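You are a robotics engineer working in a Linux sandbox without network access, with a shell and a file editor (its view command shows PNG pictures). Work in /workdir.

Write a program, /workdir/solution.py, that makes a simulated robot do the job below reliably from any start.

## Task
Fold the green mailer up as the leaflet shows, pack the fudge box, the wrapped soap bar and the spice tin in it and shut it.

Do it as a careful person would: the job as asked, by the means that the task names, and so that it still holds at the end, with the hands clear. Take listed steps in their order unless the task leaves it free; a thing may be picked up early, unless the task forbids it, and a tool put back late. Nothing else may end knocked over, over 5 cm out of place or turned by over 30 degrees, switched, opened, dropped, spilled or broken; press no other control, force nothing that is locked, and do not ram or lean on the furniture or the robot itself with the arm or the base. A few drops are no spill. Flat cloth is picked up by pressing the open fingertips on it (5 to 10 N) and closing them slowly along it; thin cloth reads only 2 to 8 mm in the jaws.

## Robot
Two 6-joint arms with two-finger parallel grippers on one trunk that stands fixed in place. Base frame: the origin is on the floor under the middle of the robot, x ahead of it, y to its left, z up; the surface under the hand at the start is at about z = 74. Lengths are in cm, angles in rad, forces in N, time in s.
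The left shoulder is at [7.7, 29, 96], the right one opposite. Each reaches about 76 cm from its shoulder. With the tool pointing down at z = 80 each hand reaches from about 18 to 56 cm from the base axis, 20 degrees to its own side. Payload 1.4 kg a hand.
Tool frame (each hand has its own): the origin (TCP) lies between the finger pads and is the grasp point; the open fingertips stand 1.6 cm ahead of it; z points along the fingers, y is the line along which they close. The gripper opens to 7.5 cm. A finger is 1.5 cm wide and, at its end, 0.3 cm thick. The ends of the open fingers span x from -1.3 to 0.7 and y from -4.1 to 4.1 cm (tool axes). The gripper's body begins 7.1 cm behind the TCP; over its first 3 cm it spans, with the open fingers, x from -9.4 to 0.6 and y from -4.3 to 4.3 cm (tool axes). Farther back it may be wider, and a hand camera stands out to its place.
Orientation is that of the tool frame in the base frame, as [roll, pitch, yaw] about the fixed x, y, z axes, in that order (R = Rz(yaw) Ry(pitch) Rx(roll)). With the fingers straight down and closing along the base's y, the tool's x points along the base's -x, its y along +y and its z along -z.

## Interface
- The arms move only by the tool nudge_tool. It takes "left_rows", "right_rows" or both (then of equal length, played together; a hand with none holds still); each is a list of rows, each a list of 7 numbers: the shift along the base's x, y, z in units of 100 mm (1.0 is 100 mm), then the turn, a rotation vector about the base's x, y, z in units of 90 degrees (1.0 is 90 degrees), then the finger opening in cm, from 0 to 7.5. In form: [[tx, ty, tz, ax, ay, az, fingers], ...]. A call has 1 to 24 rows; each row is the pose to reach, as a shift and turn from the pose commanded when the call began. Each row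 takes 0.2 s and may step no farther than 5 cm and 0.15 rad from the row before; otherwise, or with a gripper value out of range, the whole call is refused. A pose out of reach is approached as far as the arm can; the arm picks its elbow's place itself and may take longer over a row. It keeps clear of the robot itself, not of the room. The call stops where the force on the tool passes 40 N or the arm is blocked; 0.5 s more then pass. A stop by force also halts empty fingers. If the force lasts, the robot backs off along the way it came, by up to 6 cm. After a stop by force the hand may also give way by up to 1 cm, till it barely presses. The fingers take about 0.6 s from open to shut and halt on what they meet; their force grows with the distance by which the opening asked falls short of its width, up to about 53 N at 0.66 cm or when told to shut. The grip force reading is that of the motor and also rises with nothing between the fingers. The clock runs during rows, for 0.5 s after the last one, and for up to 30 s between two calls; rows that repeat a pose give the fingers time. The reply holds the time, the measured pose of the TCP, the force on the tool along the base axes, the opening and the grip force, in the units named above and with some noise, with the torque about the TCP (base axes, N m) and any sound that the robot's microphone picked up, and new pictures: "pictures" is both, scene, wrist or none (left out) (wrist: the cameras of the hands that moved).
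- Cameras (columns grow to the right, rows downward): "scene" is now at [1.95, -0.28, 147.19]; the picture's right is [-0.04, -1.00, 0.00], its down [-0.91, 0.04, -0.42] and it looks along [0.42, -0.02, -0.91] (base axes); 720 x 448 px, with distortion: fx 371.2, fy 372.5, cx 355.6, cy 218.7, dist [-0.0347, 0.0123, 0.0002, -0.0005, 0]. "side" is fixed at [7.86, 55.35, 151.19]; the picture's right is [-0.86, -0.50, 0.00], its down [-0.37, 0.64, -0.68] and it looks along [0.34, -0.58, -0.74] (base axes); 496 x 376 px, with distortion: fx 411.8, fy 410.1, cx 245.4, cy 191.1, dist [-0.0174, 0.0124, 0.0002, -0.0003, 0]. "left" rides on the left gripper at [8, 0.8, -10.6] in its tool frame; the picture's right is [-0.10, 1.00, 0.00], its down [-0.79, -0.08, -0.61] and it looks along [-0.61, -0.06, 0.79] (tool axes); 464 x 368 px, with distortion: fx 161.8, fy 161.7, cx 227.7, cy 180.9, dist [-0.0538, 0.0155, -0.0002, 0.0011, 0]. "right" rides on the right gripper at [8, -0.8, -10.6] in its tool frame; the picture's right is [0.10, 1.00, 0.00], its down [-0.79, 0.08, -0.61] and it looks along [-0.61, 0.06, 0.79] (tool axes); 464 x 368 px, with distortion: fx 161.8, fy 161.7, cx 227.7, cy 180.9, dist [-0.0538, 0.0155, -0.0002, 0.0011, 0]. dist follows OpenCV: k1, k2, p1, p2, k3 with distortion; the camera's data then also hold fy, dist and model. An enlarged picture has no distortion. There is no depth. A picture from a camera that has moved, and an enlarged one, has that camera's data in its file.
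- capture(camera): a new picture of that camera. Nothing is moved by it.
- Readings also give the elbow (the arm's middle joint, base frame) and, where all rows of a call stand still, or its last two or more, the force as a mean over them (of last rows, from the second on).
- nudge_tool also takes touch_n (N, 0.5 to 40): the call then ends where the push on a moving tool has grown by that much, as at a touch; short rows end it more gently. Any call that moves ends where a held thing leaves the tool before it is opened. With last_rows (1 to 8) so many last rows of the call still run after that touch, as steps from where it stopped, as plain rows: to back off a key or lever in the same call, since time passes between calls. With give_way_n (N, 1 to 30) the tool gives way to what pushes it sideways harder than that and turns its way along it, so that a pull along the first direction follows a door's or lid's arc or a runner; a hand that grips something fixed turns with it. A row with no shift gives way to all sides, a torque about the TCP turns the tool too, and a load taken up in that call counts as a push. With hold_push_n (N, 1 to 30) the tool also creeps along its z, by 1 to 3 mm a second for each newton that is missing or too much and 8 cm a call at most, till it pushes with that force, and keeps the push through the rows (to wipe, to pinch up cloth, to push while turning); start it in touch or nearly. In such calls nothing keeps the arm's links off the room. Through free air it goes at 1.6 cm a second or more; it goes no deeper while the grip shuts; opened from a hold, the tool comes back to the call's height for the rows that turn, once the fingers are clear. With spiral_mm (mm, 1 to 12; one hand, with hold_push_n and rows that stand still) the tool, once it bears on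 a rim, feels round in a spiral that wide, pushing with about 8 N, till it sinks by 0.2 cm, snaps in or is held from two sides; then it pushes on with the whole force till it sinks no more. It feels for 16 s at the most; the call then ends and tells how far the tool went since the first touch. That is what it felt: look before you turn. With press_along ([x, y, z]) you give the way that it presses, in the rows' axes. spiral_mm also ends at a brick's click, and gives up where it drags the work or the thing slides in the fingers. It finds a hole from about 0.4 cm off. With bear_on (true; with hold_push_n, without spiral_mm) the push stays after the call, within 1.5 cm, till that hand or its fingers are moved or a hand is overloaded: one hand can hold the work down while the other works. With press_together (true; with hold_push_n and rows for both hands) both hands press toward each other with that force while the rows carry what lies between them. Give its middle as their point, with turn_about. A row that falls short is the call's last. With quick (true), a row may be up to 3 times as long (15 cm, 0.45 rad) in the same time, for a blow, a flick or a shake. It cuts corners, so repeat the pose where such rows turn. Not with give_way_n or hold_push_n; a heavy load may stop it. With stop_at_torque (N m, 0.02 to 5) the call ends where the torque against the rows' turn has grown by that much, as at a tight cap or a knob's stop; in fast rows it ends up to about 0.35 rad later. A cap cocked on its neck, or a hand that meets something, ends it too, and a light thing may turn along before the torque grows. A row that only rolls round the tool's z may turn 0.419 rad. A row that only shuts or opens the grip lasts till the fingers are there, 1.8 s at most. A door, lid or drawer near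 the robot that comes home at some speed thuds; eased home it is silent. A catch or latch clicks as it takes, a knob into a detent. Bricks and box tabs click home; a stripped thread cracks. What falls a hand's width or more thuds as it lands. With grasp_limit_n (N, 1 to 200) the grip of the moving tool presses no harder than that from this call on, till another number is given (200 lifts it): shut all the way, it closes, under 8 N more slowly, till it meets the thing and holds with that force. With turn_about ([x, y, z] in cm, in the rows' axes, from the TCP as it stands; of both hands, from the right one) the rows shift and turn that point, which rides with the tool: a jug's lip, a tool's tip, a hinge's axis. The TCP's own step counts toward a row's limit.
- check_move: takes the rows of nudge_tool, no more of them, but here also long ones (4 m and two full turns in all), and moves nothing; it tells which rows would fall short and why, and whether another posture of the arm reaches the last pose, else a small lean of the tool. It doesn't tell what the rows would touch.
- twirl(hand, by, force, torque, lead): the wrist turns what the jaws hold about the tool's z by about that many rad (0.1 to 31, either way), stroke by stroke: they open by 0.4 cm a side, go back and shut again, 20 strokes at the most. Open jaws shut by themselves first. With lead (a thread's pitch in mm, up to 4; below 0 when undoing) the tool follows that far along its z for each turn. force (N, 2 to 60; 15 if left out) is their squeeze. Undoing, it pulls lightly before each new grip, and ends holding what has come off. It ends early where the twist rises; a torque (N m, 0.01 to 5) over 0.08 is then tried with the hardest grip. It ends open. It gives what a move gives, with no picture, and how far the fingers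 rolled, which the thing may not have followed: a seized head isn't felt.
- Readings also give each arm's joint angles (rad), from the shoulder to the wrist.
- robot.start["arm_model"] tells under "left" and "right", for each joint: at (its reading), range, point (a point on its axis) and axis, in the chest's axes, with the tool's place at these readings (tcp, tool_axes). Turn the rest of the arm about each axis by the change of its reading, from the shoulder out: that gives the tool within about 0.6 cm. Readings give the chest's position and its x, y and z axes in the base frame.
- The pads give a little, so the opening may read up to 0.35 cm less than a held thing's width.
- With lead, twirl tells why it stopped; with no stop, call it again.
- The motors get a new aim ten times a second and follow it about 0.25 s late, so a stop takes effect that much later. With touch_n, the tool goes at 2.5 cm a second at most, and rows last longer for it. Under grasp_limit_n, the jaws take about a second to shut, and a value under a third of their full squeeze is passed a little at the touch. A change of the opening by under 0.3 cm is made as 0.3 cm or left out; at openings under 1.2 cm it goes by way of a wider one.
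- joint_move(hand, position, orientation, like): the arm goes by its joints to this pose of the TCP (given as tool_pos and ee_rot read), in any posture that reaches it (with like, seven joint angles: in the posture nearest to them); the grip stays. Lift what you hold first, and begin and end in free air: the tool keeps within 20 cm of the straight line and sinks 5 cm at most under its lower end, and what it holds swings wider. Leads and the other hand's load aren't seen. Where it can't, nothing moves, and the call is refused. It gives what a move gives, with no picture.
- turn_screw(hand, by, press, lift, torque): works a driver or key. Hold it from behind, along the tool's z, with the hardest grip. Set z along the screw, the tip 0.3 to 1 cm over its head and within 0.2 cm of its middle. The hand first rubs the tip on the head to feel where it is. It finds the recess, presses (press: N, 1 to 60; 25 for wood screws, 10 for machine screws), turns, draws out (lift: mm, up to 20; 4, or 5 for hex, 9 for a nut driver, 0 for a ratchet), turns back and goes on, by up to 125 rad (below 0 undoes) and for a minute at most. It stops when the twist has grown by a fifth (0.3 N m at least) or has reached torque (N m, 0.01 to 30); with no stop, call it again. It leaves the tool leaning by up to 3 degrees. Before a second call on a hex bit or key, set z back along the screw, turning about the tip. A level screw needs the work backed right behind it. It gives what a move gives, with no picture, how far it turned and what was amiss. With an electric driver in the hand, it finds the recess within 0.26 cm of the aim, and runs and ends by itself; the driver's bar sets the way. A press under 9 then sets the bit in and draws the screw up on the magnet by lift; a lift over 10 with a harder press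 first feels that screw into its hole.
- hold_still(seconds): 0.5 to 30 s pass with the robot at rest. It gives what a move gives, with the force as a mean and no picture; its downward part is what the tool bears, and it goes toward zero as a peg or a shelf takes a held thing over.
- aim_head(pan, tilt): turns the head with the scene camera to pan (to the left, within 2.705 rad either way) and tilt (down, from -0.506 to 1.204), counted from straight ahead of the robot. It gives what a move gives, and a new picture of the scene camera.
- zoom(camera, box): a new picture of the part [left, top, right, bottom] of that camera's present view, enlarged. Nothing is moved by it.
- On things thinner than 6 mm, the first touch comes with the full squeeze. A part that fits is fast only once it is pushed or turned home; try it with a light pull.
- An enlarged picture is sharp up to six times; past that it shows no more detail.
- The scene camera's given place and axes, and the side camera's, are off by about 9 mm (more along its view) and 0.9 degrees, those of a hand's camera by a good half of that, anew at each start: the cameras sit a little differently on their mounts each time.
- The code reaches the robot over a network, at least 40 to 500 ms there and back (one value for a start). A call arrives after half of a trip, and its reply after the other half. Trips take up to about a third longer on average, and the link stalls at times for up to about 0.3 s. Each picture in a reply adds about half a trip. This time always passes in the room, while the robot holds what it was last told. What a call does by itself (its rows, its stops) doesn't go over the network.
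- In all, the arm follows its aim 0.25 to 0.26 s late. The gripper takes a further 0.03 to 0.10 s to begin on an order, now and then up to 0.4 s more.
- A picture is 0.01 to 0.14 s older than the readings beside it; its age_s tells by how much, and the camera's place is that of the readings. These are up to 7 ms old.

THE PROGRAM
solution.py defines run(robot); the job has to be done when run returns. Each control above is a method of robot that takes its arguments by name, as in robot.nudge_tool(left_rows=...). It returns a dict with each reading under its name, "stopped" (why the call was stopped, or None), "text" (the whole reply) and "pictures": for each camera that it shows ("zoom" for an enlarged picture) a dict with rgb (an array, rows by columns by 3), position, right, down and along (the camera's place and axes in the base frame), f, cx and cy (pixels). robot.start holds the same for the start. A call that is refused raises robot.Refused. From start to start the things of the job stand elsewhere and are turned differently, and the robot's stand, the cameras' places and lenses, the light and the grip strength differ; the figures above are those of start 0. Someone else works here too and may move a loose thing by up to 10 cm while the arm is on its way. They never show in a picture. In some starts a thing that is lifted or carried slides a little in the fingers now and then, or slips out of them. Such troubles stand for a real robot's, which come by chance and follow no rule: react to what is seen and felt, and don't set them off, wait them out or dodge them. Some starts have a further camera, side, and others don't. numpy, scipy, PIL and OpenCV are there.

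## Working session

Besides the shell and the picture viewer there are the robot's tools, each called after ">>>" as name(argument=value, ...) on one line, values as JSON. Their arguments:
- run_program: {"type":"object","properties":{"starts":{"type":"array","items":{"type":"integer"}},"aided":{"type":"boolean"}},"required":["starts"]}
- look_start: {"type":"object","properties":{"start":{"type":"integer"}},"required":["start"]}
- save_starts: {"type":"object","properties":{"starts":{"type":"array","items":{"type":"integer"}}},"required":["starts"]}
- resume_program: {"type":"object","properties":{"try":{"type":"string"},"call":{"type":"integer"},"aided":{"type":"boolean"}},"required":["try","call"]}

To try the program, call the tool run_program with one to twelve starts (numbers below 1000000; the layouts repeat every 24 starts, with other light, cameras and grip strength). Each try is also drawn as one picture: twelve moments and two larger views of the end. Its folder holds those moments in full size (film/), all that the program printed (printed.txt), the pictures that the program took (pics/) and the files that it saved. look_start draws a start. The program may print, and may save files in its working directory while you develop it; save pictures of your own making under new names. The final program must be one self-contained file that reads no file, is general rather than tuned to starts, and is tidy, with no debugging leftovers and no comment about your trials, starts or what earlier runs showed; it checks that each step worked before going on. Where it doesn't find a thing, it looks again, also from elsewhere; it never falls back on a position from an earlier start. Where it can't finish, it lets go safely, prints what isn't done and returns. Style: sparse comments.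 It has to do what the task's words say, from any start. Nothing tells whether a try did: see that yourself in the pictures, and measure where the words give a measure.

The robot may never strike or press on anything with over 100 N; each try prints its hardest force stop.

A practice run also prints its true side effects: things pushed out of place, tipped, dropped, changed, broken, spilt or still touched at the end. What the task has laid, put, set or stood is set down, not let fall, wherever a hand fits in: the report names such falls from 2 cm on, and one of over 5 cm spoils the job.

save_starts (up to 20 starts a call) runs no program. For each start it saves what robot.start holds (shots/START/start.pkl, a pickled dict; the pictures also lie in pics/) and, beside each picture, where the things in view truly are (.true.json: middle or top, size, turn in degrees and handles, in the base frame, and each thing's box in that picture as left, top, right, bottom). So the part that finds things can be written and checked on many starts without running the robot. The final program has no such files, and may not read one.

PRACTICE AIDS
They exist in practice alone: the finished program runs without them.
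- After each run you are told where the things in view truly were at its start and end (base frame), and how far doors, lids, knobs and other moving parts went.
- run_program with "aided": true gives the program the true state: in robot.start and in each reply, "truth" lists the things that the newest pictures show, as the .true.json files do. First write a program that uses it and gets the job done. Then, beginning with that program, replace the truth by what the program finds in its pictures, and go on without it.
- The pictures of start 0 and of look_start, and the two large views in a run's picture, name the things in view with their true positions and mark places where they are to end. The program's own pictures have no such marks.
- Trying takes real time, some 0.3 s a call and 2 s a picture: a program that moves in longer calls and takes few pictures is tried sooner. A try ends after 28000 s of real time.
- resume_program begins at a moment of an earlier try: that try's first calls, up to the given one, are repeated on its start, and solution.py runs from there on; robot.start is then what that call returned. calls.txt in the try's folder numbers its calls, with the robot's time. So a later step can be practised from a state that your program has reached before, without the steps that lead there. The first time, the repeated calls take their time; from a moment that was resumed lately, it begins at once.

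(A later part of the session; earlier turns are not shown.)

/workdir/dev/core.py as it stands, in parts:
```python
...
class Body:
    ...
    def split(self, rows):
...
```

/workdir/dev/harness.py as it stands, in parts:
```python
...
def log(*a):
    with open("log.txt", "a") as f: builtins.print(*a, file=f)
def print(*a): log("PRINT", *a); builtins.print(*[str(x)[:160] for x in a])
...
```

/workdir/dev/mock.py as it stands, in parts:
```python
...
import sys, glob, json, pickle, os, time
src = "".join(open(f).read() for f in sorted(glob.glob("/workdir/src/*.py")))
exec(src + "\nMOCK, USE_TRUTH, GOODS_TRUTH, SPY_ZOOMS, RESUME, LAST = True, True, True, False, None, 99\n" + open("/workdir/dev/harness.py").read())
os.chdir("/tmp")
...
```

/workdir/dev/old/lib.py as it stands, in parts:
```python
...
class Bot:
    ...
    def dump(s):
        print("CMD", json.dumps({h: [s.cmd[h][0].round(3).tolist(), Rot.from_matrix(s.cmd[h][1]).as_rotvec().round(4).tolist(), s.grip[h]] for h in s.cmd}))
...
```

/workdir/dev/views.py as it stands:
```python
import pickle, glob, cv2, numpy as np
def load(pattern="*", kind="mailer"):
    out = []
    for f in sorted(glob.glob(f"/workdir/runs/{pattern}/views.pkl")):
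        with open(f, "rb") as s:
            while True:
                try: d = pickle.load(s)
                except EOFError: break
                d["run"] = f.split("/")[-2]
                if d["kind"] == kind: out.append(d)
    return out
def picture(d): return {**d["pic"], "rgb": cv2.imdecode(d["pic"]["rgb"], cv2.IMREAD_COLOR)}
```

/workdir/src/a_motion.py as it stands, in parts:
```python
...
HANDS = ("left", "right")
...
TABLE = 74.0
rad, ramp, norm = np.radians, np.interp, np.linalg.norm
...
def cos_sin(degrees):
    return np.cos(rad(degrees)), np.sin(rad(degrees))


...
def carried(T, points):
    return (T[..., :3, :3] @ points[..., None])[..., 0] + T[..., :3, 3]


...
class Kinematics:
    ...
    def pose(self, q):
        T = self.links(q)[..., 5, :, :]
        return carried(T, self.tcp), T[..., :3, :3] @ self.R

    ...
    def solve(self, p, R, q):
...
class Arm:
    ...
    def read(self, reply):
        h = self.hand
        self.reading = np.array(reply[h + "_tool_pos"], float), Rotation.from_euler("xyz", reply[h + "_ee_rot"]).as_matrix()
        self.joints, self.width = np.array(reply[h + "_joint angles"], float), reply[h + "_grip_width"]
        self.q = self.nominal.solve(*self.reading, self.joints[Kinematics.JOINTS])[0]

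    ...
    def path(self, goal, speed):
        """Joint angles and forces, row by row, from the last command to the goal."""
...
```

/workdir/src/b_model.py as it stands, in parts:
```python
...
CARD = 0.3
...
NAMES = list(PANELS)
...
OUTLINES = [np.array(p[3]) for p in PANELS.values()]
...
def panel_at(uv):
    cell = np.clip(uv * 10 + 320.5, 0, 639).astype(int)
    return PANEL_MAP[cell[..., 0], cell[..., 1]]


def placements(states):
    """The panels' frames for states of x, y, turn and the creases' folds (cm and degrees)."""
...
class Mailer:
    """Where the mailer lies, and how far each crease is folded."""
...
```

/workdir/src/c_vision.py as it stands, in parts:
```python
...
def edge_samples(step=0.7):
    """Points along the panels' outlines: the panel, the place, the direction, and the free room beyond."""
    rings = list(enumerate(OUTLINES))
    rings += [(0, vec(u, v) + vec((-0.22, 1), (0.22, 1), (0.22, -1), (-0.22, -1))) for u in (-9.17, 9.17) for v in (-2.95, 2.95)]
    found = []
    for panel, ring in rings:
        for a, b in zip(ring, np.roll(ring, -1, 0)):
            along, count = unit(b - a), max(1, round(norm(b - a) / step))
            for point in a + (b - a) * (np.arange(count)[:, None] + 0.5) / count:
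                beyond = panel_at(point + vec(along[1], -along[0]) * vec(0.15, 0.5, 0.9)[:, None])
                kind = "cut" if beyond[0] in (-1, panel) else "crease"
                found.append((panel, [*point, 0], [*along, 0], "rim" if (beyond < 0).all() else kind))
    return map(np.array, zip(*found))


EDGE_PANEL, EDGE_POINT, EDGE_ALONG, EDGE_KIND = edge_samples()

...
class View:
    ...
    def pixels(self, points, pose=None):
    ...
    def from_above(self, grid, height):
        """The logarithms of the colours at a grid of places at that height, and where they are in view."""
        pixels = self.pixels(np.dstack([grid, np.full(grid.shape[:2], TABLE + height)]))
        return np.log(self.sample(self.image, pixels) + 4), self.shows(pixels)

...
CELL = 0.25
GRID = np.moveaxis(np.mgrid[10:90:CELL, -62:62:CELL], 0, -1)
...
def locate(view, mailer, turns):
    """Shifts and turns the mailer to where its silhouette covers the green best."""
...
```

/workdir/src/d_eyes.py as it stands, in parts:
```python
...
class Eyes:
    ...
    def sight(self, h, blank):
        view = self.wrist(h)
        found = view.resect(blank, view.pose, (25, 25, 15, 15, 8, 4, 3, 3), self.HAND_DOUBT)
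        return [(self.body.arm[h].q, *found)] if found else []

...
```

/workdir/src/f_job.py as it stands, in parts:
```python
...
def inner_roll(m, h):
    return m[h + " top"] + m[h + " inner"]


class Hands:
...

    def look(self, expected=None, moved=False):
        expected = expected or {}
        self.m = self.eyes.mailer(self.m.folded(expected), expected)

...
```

View /workdir/pics/m.png

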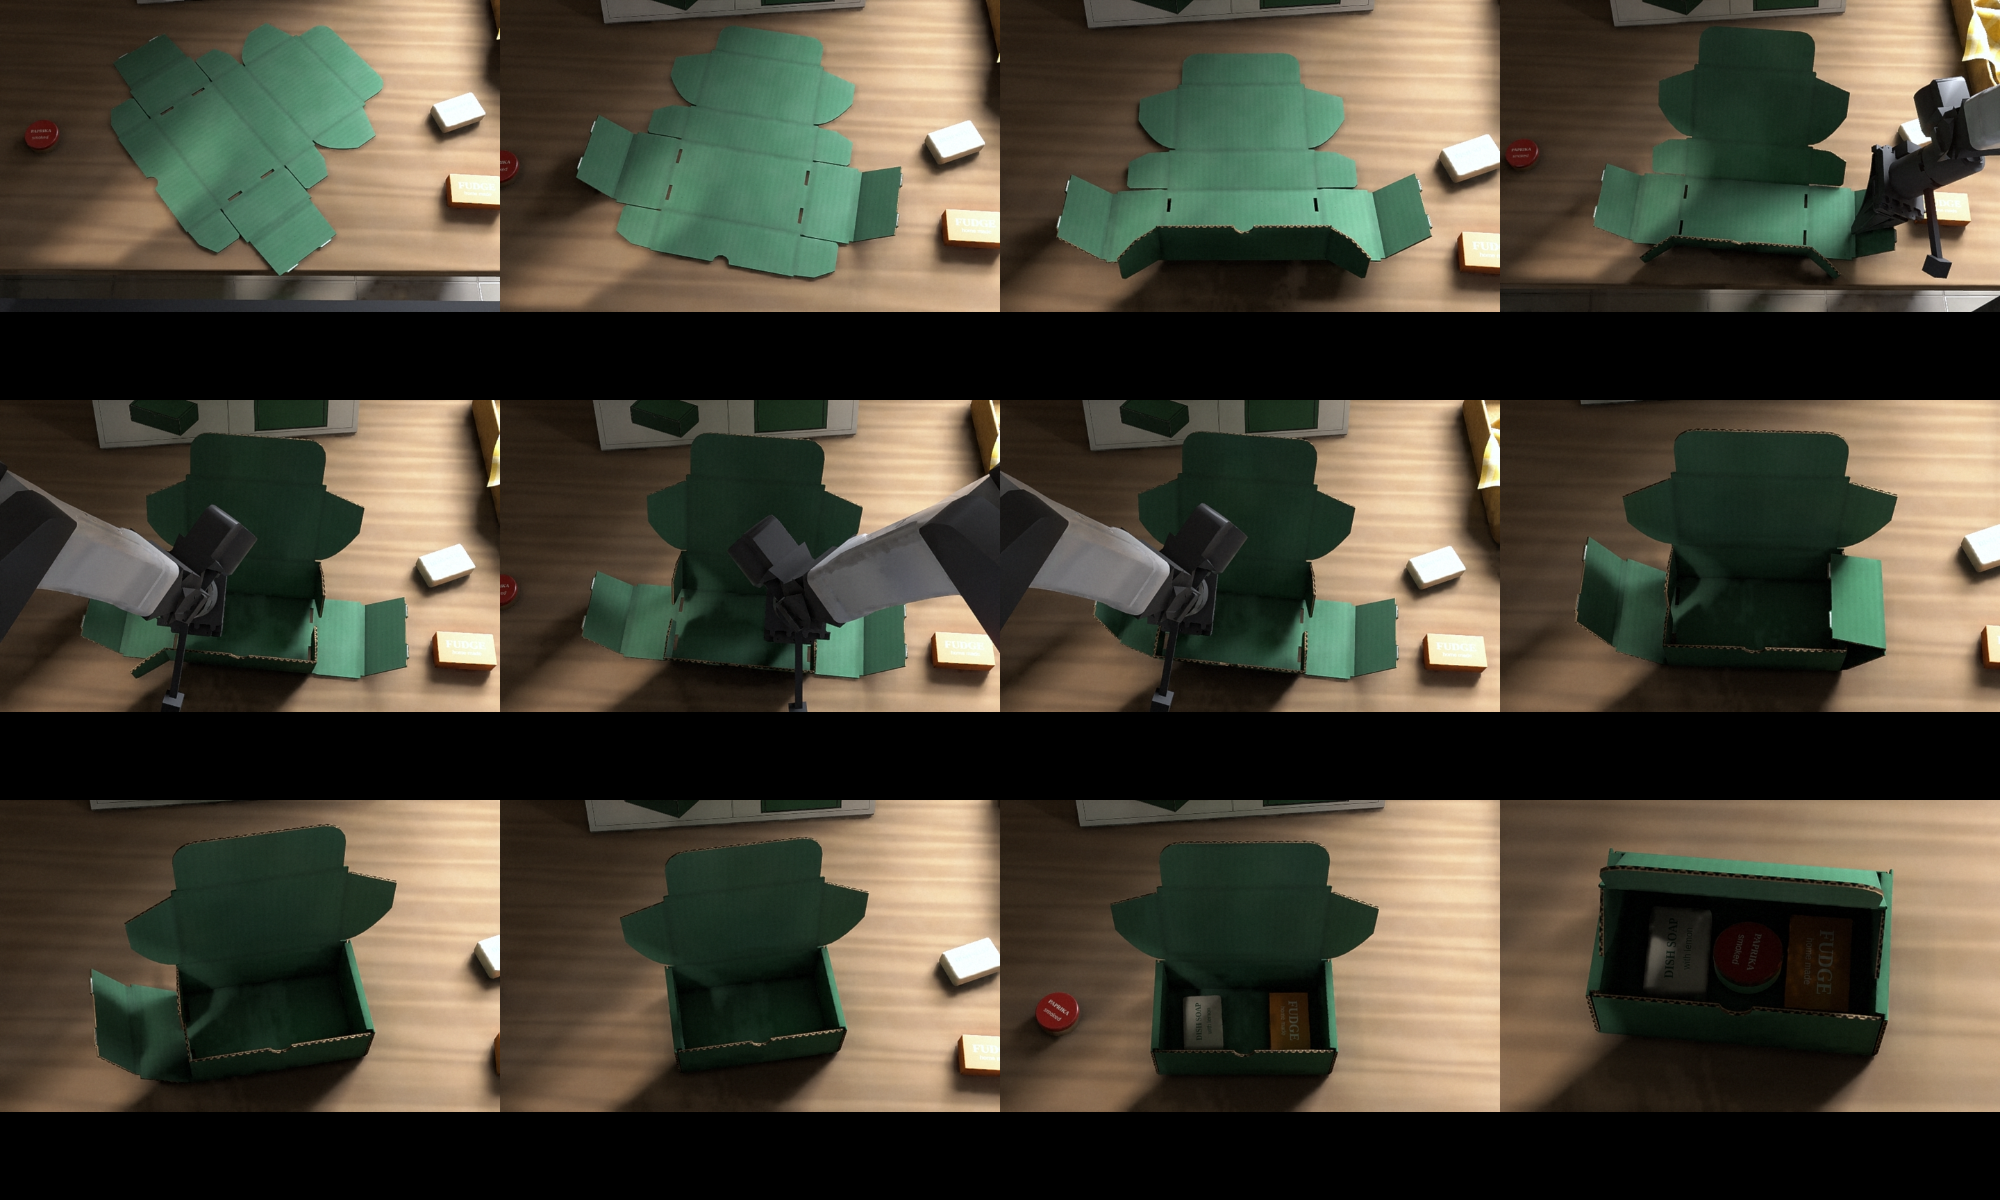

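```bash
cd /workdir; cat > src/c_watch.py <<'EOF'
# ---------------------------------------------------------------- following the folds

LEAST, MOST = np.array([{"base": (0, 30), "front": (-5, 125), "back": (-5, 125), "lid": (-30, 95), "flap": (-20, 140),
                         "outer": (-5, 94), "top": (-5, 95), "inner": (-10, 150), "ear": (-85, 130),
                         "wing": (-40, 130)}[name.split()[-1]] for name in NAMES]).T
LINKED = [{"base": 1, "back": 1}, {"base": 1, "back": 1, "front": -1}, {"back": 1, "lid": -1}, {"lid": 1, "flap": -1},
          *({h + " outer": 1, h + " inner": -1} for h in HANDS)]


class Watch:
    """Fits the mailer's place and folds to a picture, by its green area and by the edges of its panels."""
    WAYS = 16

    def __init__(self, view, expected, changed):
        self.view, self.usual = view, expected.state
        self.doubt = np.r_[1.5, 1.5, 6, [25 if name in changed else 4 for name in NAMES]]
        self.doubt[[3 + NAMES.index(h + " top") for h in HANDS]] = 4
        logs, shown = np.log(view.image + 5), view.hidden == 0
        green = np.clip(logs[..., 1] - logs[..., 0], -0.1, 0.5)
        self.green = cv2.resize(np.clip((green - 0.1) * 6, -1, 1) * shown, None, fx=0.5, fy=0.5, interpolation=cv2.INTER_AREA)
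        self.scale = view.focus[0] / norm(expected.origin - view.pose[0])
        slopes = [[cv2.Sobel(image, cv2.CV_32F, *order) / 8 for order in ((1, 0), (0, 1))] for image in (green, logs[..., 1])]
        self.marks = np.zeros((2, self.WAYS, *shown.shape), np.float32)
        for k in range(self.WAYS):
            c, s = map(float, cos_sin(360 * k / self.WAYS))
            fall, step = (-(dx * c + dy * s) for dx, dy in slopes)
            fall, step = (np.maximum(across - 0.6 * np.abs(dy * c - dx * s), 0) for across, (dx, dy) in zip((fall, np.abs(step)), slopes))
            for kind, strength in enumerate((fall / 0.06 + step / 0.2, fall / 0.06 + step / 0.06)):
                self.marks[kind, k] = (strength ** 2 / (1 + strength ** 2) - 0.2) * shown
        self.marks[..., [0, -1], :] = self.marks[..., [0, -1]] = 0
        self.spread = np.array([[cv2.dilate(mark, np.ones((3, 3))) for mark in kind] for kind in self.marks])

    def outline(self, states):
        """The edges' samples in the picture: their pixels, outward ways, and lengths so far as they are in sight."""
        T = placements(states).astype(np.float32)
        R, origin = T[..., :3, :3], T[..., None, :3, 3]
        eye = (self.view.pose[0].astype(np.float32) - origin) @ R
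        facing = np.sign(eye[:, EDGE_PANEL, 0, 2:])
        points = carried(T[:, EDGE_PANEL], EDGE_POINT + facing * Z * CARD / 2).astype(np.float32)
        at = self.view.pixels(points)
        way = self.view.pixels(points + (R[:, EDGE_PANEL] @ EDGE_ALONG[..., None])[..., 0]) - at
        length = norm(way, axis=-1) + 1e-6
        local = (points[:, None] - origin) @ R
        share = local[..., 2] / (local[..., 2] - eye[..., 2])
        crossed = panel_at(local[..., :2] + share[..., None] * (eye[..., :2] - local[..., :2]))
        seen = ~((share > 0.004) & (crossed == np.arange(len(NAMES))[:, None])).any(1)
        folded = np.clip(np.abs(states[:, 3 + EDGE_CREASE]) / 30 - 0.2, 0, 1)
        weight = seen * length / self.scale * np.where(EDGE_KIND == "crease", 0.4 * folded, 1)
        return at, way[..., ::-1] * (-1, 1) * facing / length[..., None], weight

    def marks_at(self, marks, pixels, out):
        ways = np.round(np.arctan2(out[..., 1], out[..., 0]) * self.WAYS / (2 * np.pi)).astype(int) % self.WAYS
        cells = np.clip(pixels + 0.5, 0, self.view.size - 1).astype(int)
        return marks[(EDGE_KIND == "crease") * 1, ways, cells[..., 1], cells[..., 0]]

    def scores(self, states):
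        at, out, weight = self.outline(states)
        T = placements(states)
        corners = [carried(T[:, i, None], np.c_[outline, np.zeros(len(outline))]) for i, outline in enumerate(OUTLINES)]
        polygons = [np.round(self.view.pixels(c) * 4 - 2).astype(np.int32) for c in corners]
        areas = []
        for rings in zip(*polygons):
            cover = np.zeros(self.green.shape, np.float32)
            for ring in rings:
                cv2.fillPoly(cover, [ring], 1, shift=3)
            areas.append(np.vdot(cover, self.green) * 4 / self.scale ** 2)
        sunk = np.maximum(TABLE - 0.3 - np.concatenate(corners, 1)[..., 2].min(1), 0)
        return ((self.marks_at(self.spread, at, out) * weight).sum(1) + 0.7 * np.array(areas) - 5 * sunk ** 2
                - 1.2 * np.log1p(((states - self.usual) / self.doubt) ** 2).sum(1))

    def scanned(self, state, folds, span):
        way = np.r_[0, 0, 0, [folds.get(name, 0) for name in NAMES]]
        step = 1.5 if {"base", "back", "lid"} & set(folds) else 3
        states = state + way * step * np.arange(-int(span / step), int(span / step) + 1)[:, None]
        states = states[((states[:, 3:] >= LEAST) & (states[:, 3:] <= MOST)).all(1)]
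        return states[np.argmax(self.scores(states))]

    def refined(self, state, reaches):
        for reach in reaches:
            at, out, weight = self.outline(state + np.r_[np.zeros((1, len(state))), np.diag(self.doubt) / 100])
            steps = np.arange(-reach, reach + 0.1, 0.5)[:, None]
            marks = self.marks_at(self.marks, at[0] + steps[..., None] * out[0], out[0])
            likely = np.exp(7 * marks - 2 * (steps / reach) ** 2)
            near = np.abs(steps - steps[likely.argmax(0), 0]) < 2.1
            offsets = (steps * likely * near).sum(0) / (likely * near).sum(0)
            weight = weight[0] * np.maximum(marks.max(0), 0)
            slopes, off = ((at[1:] - at[0]) * out[0]).sum(-1) * 100, (state - self.usual) / self.doubt
            change = np.zeros(len(state))
            for width in (reach, reach / 2, reach / 3):
                trust, pull = weight / (1 + ((offsets - change @ slopes) / width) ** 2), 6 / (1 + (off + change) ** 2)
                change = np.linalg.solve(slopes * trust @ slopes.T + np.diag(pull + reach), slopes * trust @ offsets - pull * off)
            state = state + change * self.doubt
            state[3:] = np.clip(state[3:], LEAST, MOST)
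        return state

    def fitted(self, state):
        state = np.r_[state[:3], np.clip(state[3:], LEAST, MOST)]
        moves = [{name: 1} for name in NAMES if not name.endswith("top")] + LINKED
        for folds in moves:
            if any(self.doubt[3 + NAMES.index(name)] > 10 for name in folds):
                state = self.scanned(state, folds, 120)
        state = self.refined(state, (14, 10, 7, 5, 4))
        for folds in moves:
            state = self.scanned(state, folds, 120)
        return self.refined(state, (7, 5, 4, 3, 3))


def follow(view, expected, changed):
    watch = Watch(view, expected, changed)
    starts = [expected.state, locate(view, expected, range(-12, 13, 4))[1].state]
    found = np.array([watch.fitted(state) for state in starts])
    return Mailer(found[np.argmax(watch.scores(found))])


EOF
python3 - <<'EOF'
import re
p='/workdir/src/c_vision.py'; s=open(p).read()
s=s.replace('''    """Points along the panels' outlines: the panel, the place, the direction, and the free room beyond."""''','''    """Points along the panels' outlines: the panel, the place, the direction, the kind of edge, and its crease."""''')
s=s.replace('''"rim" if (beyond < 0).all() else kind))''','''"rim" if (beyond < 0).all() else kind, max(panel, beyond[0])))''')
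s=s.replace("EDGE_PANEL, EDGE_POINT, EDGE_ALONG, EDGE_KIND = edge_samples()","EDGE_PANEL, EDGE_POINT, EDGE_ALONG, EDGE_KIND, EDGE_CREASE = edge_samples()")
open(p,'w').write(s)
EOF
cat > dev/tr.py <<'EOF'
import sys, glob, time; sys.path.insert(0,'/workdir/dev')
from views import *
exec("".join(open(f).read() for f in sorted(glob.glob('/workdir/src/*.py'))))
np.set_printoptions(precision=1, suppress=True, linewidth=200)
def short(n): return "".join(w[0] for w in n.split()).upper() if " " in n else n
def view_of(d): return View(picture(d), d["pose"], d["balls"])
def draw(d, states, width=720, crop=True):
    v = view_of(d); w = Watch(v, Mailer(d["expected"]), d["changed"]); k = 2
    im = (255 * (picture(d)["rgb"] / 255.) ** 0.6).astype(np.uint8); im[v.hidden > 0] //= 2
    im = cv2.resize(im, None, fx=k, fy=k, interpolation=cv2.INTER_CUBIC); box = []
    for st, col in zip(states, ((255, 0, 0), (0, 80, 255))):
        at, out, wt = w.outline(st[None])
        for a, o, x, kind in zip(at[0], out[0], wt[0], EDGE_KIND):
            if x > 0.02:
                c = (a + 0.5) * k - 0.5; cv2.circle(im, tuple(int(round(t * 8)) for t in c), 14, col if kind != "crease" else (col[0], 255, col[2]), -1, cv2.LINE_AA, 3); box.append(c)
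    lo, hi = np.maximum(np.min(box, 0) - 50, 0).astype(int), (np.max(box, 0) + 50).astype(int)
    if crop: im = im[lo[1]:hi[1], lo[0]:hi[0]]
    f = min(width / im.shape[1], width * 0.75 / im.shape[0]); im = cv2.resize(im, None, fx=f, fy=f, interpolation=cv2.INTER_AREA)
    im = np.pad(im, ((0, int(width * 0.75) + 2 - im.shape[0]), (0, width + 2 - im.shape[1]), (0, 0)))
    cv2.putText(im, f"{d['run']} {d['n']}", (5, 18), 0, 0.6, (255, 255, 0), 2)
    return im
def sheet(ims, cols, path="/workdir/pics/m.png"):
    while len(ims) % cols: ims.append(ims[0] * 0)
    cv2.imwrite(path, np.vstack([np.hstack(ims[i:i + cols]) for i in range(0, len(ims), cols)])[..., ::-1])
def errors(d, m):
    t = Mailer(d["true"]); e = m.state - t.state; bad = []
    if norm(e[:2]) > 0.35 or abs(e[2]) > 1.5: bad.append(f"pose{e[:3]}")
    for n in d["fresh"]:
        if n[-3:] not in ("top", "ner") and abs(m[n] - t[n]) > (5 if n in ("front", "back", "base") else 8): bad.append(f"{short(n)}:{m[n]:.0f}/{t[n]:.0f}")
    for h in HANDS:
        if h + " inner" in d["fresh"] and abs(inner_roll(m, h) - inner_roll(t, h)) > 9: bad.append(f"{h[0]}roll:{inner_roll(m, h):.0f}/{inner_roll(t, h):.0f}")
    return e, bad
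EOF
python3 - <<'EOF'
exec(open('/workdir/dev/tr.py').read())
print(len(EDGE_PANEL))
V=load(); S=[d for d in V if d['run']=='091_start3']
sheet([draw(S[i],[S[i]['true']],900) for i in (8,21,29,47)],2)
EOF
```

```text
864
```

View /workdir/pics/m.png

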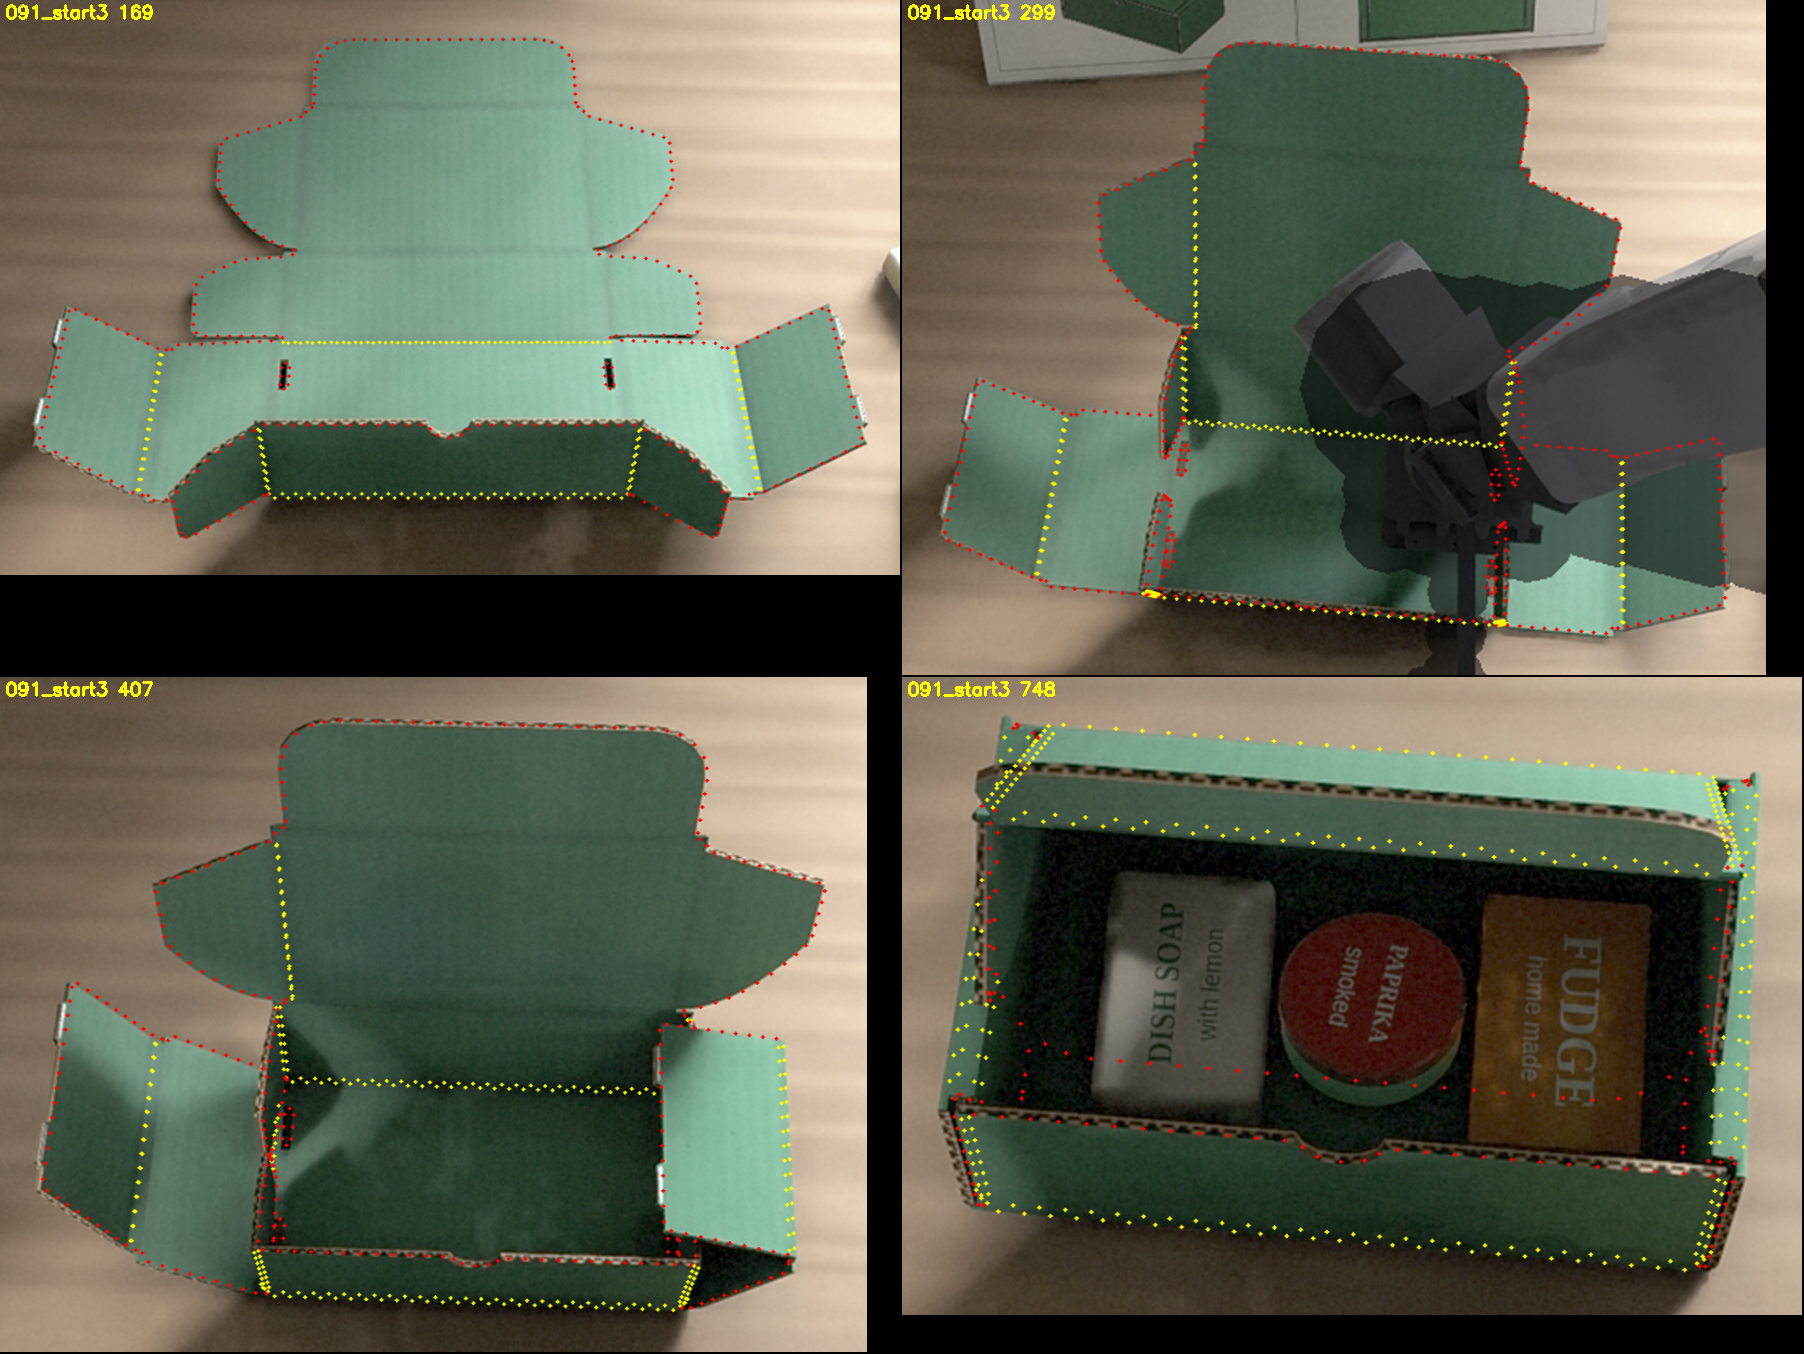

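```bash
cd /workdir; cat > dev/te.py <<'EOF'
exec(open('/workdir/dev/tr.py').read())
from multiprocessing import Pool
cv2.setNumThreads(1)
V = [d for d in load(sys.argv[1] if len(sys.argv) > 1 else "*") if d["true"] is not None and d["run"][:3] not in ("082", "083", "084", "085", "087", "092")]
V = V[::int(sys.argv[2]) if len(sys.argv) > 2 else 1]
def one(i):
    d = V[i]; t0 = time.process_time(); v = view_of(d); m = follow(v, Mailer(d["expected"]), d["changed"]); dt = time.process_time() - t0
    w = Watch(v, Mailer(d["expected"]), d["changed"])
    return m.state, dt, w.scores(np.array([m.state, w.refined(d["true"].copy(), (4, 3, 3))]))
with Pool(2) as p: R = p.map(one, range(len(V)))
pickle.dump([(d["run"], d["n"], r[0]) for d, r in zip(V, R)], open("/tmp/te.pkl", "wb"))
E = []; n = 0
for i, (d, (st, dt, sc)) in enumerate(zip(V, R)):
    e, bad = errors(d, Mailer(st)); E.append(e[:3])
    if bad: n += 1; print(d["run"][:3] + d["run"][9:], d["n"], d["step"][:10], *bad, f"d{sc[0] - sc[1]:.0f}")
print(n, "of", len(V), "median err", np.median(np.abs(E), 0) * 10, "mean", np.mean(E, 0) * 10, "time", np.mean([r[1] for r in R]))
EOF
export OMP_NUM_THREADS=1 OPENBLAS_NUM_THREADS=1; time python3 dev/te.py "*" 3
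```

```text
08011 253 fold_ears LBE:0/-13 d1
0817 448 roll_side pose[14.2  7.7 13.3] base:0/45 front:58/88 back:74/88 rroll:199/179 d103
0867 567 bend_flap LBE:98/90 d12
0867 602 lower_lid pose[ 4.6 -0.5  0.3] front:51/89 lid:23/2 flap:53/68 d-117
0897 581 bend_flap pose[-0.4  0.  -0.1] rroll:195/179 d9
0897 638 tuck_flap pose[  -2.2   -0.2 -174.8] base:20/-3 front:101/90 lid:25/-6 flap:85/96 LW:70/78 RO:76/90 lroll:199/179 d90
09122 191 raise_back pose[-1.8 -4.3 29.2] LO:55/-2 LFE:33/-30 RO:82/-3 RBE:38/0 lroll:-1/38 d-429
09122 275 fold_back pose[ -8.6 -13.9  64.8] base:15/0 front:105/92 RO:92/-2 RFE:68/-39 RBE:105/0 RW:-10/16 d-538
0913 240 fold_ears LBE:0/-10 d0
0913 546 push_wing_ rroll:189/179 d-3
0913 605 pack rroll:189/179 d13
0913 711 bend_wing pose[-0.4  0.2 -0.4] d3
0933 410 push_wing_ rroll:188/179 d-0
13 of 76 median err [0.5 0.4 1.7] mean [ 0.8 -1.2 -9.3] time 2.170193325986842<string>:763: RuntimeWarning: divide by zero encountered in divide

real	1m30.885s
user	2m41.142s
sys	0m11.693s
```

```bash
cd /workdir; export OMP_NUM_THREADS=1 OPENBLAS_NUM_THREADS=1; time python3 dev/te.py "*" 1 2>&1 | grep -v Warn
```

```text
08011 143 raise_back pose[ 5.9  0.1 -0.3] base:6/11 front:35/77 back:104/10 LBE:-46/0 RBE:-45/0 lroll:6/39 rroll:8/38 d-314
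08011 253 fold_ears LBE:0/-13 d1
0817 448 roll_side pose[14.2  7.7 13.3] base:0/45 front:58/88 back:74/88 rroll:199/179 d103
0867 455 roll_side LFE:71/87 LBE:104/85 d12
0867 478 roll_side LBE:77/90 lroll:189/179 d4
0867 546 pack LBE:98/90 d6
0867 567 bend_flap LBE:98/90 d12
0867 579 lower_lid pose[4.8 1.  0.1] front:19/89 lid:25/2 flap:43/62 d-72
0867 590 lower_lid LBE:98/90 d10
0867 602 lower_lid pose[ 4.6 -0.5  0.3] front:51/89 lid:23/2 flap:53/68 d-117
0867 613 lower_lid LBE:98/90 d6
0897 581 bend_flap pose[-0.4  0.  -0.1] rroll:195/179 d9
0897 615 tuck_flap pose[-5.6 37.  92. ] lid:90/-6 LW:90/80 d11
0897 638 tuck_flap pose[  -2.2   -0.2 -174.8] base:20/-3 front:101/90 lid:25/-6 flap:85/96 LW:70/78 RO:76/90 lroll:199/179 d90
0897 658 tuck_flap pose[1.6 0.4 1.2] base:5/-6 front:41/90 back:113/89 lid:45/-7 flap:-20/82 LW:94/66 RO:77/90 RW:55/85 rroll:225/179 d141
0897 675 tuck_flap pose[ 2.5 -0.1  7.8] base:0/-7 back:115/89 lid:18/-6 flap:18/83 LO:80/90 LW:84/67 rroll:220/179 d189
09114 52 size_up RFE:88/-0 d5
09122 177 raise_back pose[-0.6 -1.9 20.4] LO:32/-3 LFE:7/-30 RO:56/-3 d-437
09122 191 raise_back pose[-1.8 -4.3 29.2] LO:55/-2 LFE:33/-30 RO:82/-3 RBE:38/0 lroll:-1/38 d-429
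09122 206 raise_back pose[ 1.2 -7.7 31.2] front:-1/92 LFE:57/-31 RO:94/-3 d-417
09122 221 raise_back pose[ -5.7 -10.9  49.1] front:22/92 LFE:86/-31 RO:84/-3 RBE:77/0 d-485
09122 259 fold_back pose[-9.4 -9.9 47.7] front:68/92 LFE:87/-31 RO:91/-3 RBE:116/0 RW:99/16 d-551
09122 275 fold_back pose[ -8.6 -13.9  64.8] base:15/0 front:105/92 RO:92/-2 RFE:68/-39 RBE:105/0 RW:-10/16 d-538
09122 292 fold_back pose[ -8.3 -10.7  57.2] base:9/0 front:59/92 RO:92/-2 RBE:87/0 RW:48/16 d-521
09122 310 fold_back pose[ -9.3 -11.8  60.6] base:5/0 back:29/37 RO:92/-2 RFE:80/-39 RBE:101/0 RW:51/16 d-523
0913 240 fold_ears LBE:0/-10 d0
0913 407 roll_side RFE:67/89 RBE:104/83 d5
0913 479 roll_side RFE:98/89 d6
0913 546 push_wing_ rroll:189/179 d-3
0913 594 roll_side rroll:201/179 d-6
0913 605 pack rroll:189/179 d13
0913 711 bend_wing pose[-0.4  0.2 -0.4] d3
0913 748 tuck_lid lid:94/42 lroll:197/179 d36
0933 392 roll_side RFE:79/90 rroll:190/179 d-2
0933 410 push_wing_ rroll:188/179 d-0
0933 457 roll_side LFE:75/88 rroll:189/179 d6
0933 490 roll_side LFE:81/90 lroll:188/179 d-1
37 of 227 median err [0.6 0.4 1.8] mean [-0.7 -0.9 12.8] time 2.154067746458149
real	4m23.421s
user	7m58.121s
sys	0m33.619s
```

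```bash
cd /workdir; cat > dev/ts.py <<'EOF'
exec(open('/workdir/dev/tr.py').read())
R = {(r, n): s for r, n, s in pickle.load(open("/tmp/te.pkl", "rb"))}
V = {(d["run"][:3] + d["run"][9:], d["n"]): d for d in load()}
ims = []
for a in sys.argv[1:]:
    r, n = a.split(":"); d = V[r, int(n)]; print(a, d["changed"], d["expected"], d["true"], sep="\n  ")
    ims.append(draw(d, [R[d["run"], d["n"]]], 600))
sheet(ims, 3)
EOF
python3 dev/ts.py 08011:143 0867:579 09114:52 0913:407 0897:581 09122:177 2>&1 | grep -v Warn
```

```text
08011:143
  ['back', 'base']
  [40.1  0.  -0.1  0.  79.5 50.  -0.7  0.  -4.1  1.5 38.1  0.1  0.   0.  -4.   1.8 37.1  0.1  0.1  0. ]
  [32.5 -0.3  0.9 11.  76.8 10.4 -0.7  0.  -3.4  1.4 37.5 -0.9  0.   0.  -3.4  1.7 36.6 -0.2  0.1  0. ]
0867:579
  ['lid', 'left wing', 'right wing']
  [40.8  1.6  2.5  0.  89.4 90.  29.  61.5 89.6 93.  86.4 89.5 89.5 86.  89.6 86.3 93.1 89.5 89.5 86. ]
  [31.3  1.7 10.8  0.  89.4 91.1  1.8 61.5 89.6 92.8 86.5 89.5 89.5 47.4 89.6 86.  93.3 89.5 89.5 49.4]
09114:52
  []
  [ 30.3  -6.5 -30.9   0.    0.    0.    0.    0.    0.    0.    0.    0.    0.    0.    0.    0.    0.    0.    0.    0. ]
  [ 30.3  -6.5 -31.1   0.    0.   -0.   -0.    0.    0.    0.    0.   -0.    0.    0.   -0.    0.    0.   -0.    0.    0. ]
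0913:407
  ['right outer', 'right top', 'right inner', 'right front ear', 'right back ear', 'front', 'back']
  [38.4 -0.8 -6.4  0.  89.  89.   0.1 -1.3 43.1  1.3 24.9 92.3 85.  17.2 89.  89.  89.  89.  89.   0.6]
  [38.1 -0.8 -2.4  0.  86.  83.7 -1.1 -1.3 35.   1.3 24.8 89.8 85.  11.5 51.1 40.3 73.4 89.2 82.9 -1.4]
0897:581
  ['flap']
  [40.5  1.3  4.6  0.  89.4 89.4 -1.4 62.  89.6 93.1 86.2 89.5 89.5 67.6 89.6 86.4 92.9 89.5 89.5 68.7]
  [41.2  1.3  4.4  0.  89.5 89.4  1.6 60.6 89.6 93.  86.3 89.5 89.5 67.5 89.6 86.3 93.  89.5 89.5 68.5]
09122:177
  []
  [ 33.2   0.    0.   14.4  89.4  13.3  -0.5   0.   -2.9   2.   37.7 -39.5   0.7   1.3  -2.9   2.   38.5 -39.5   0.1   0. ]
  [ 33.7  -1.9 -29.4  13.8  92.6  13.3  -0.6   0.   -2.6   1.5  36.2 -30.3   0.7   1.3  -3.1   1.5  37.2 -39.5   0.1   0.2]
```

View /workdir/pics/m.png

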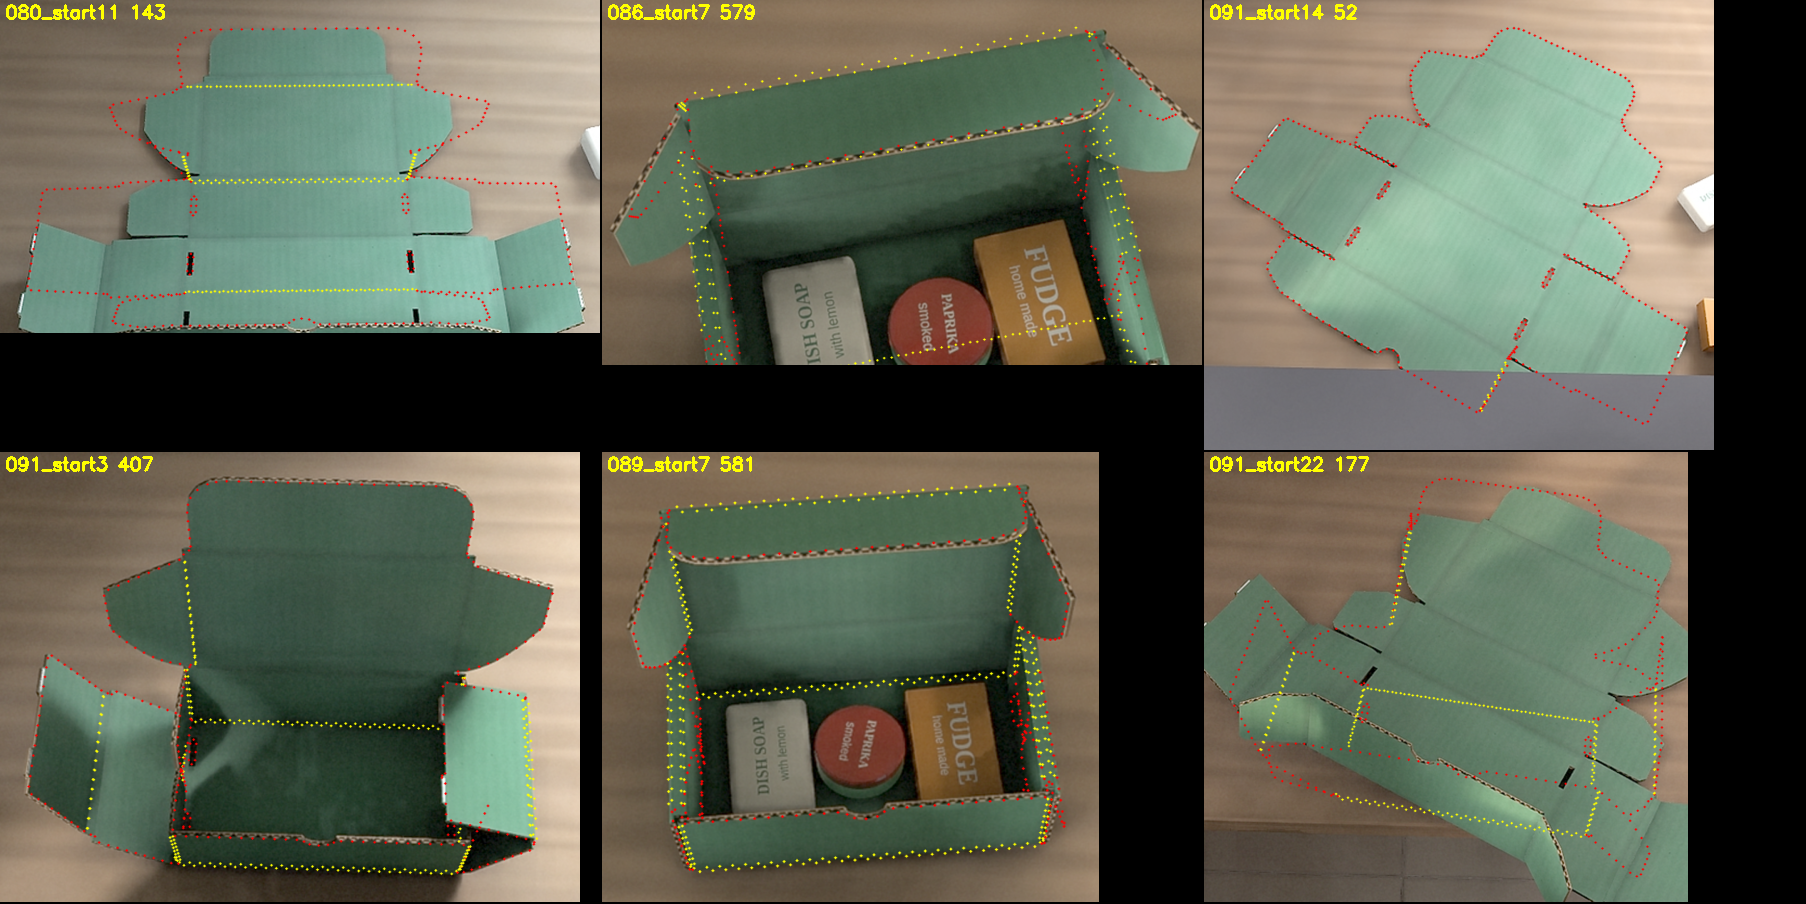

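```bash
cd /workdir; python3 - <<'EOF' 2>&1 | grep -v Warn
exec(open('/workdir/dev/tr.py').read())
V=load(); 
d=[d for d in V if d['run']=='091_start14' and d['n']==52][0]
v=view_of(d); col,sh=v.from_above(GRID,0)
warm=col[...,0]-col[...,2]
for y in (-25,-10,0,15,25):
    j=int((y+62)/CELL); print(y,[f"{GRID[i,j,0]:.0f}:{warm[i,j]:.1f}" for i in range(32,56,4)])
print(v.pose[0])
S=[d for d in V if d['run']=='091_start3' and (view_of(d).hidden.mean()>0.05)]
ims=[]
for d in S[::max(1,len(S)//6)][:6]:
    v=view_of(d); im=(255*(picture(d)['rgb']/255.)**0.45).astype(np.uint8).copy()
    c,_=cv2.findContours(v.hidden,cv2.RETR_LIST,cv2.CHAIN_APPROX_SIMPLE); cv2.drawContours(im,c,-1,(255,0,0),1)
    C,r=d['balls']; n=len(C)//2
    for k in (n-4,n-3,n-2,n-1,2*n-4,2*n-3,2*n-2,2*n-1):
        p=v.pixels(C[k]); cv2.putText(im,str(k%n-n),(int(p[0]),int(p[1])),0,0.5,(255,255,0),1)
    ims.append(cv2.resize(im,(600,375)))
sheet(ims,3)
EOF
```

```text
-25 ['18:-0.1', '19:-0.1', '20:-0.2', '21:-0.2', '22:-0.2', '23:-0.2']
-10 ['18:-0.1', '19:-0.1', '20:-0.2', '21:-0.2', '22:-0.1', '23:-0.2']
0 ['18:-0.1', '19:-0.1', '20:0.5', '21:0.5', '22:-0.2', '23:-0.2']
15 ['18:-0.0', '19:-0.0', '20:0.5', '21:0.5', '22:0.5', '23:0.5']
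25 ['18:-0.0', '19:-0.0', '20:0.4', '21:0.5', '22:0.6', '23:0.5']
[  1.7   0.8 146.9]
```

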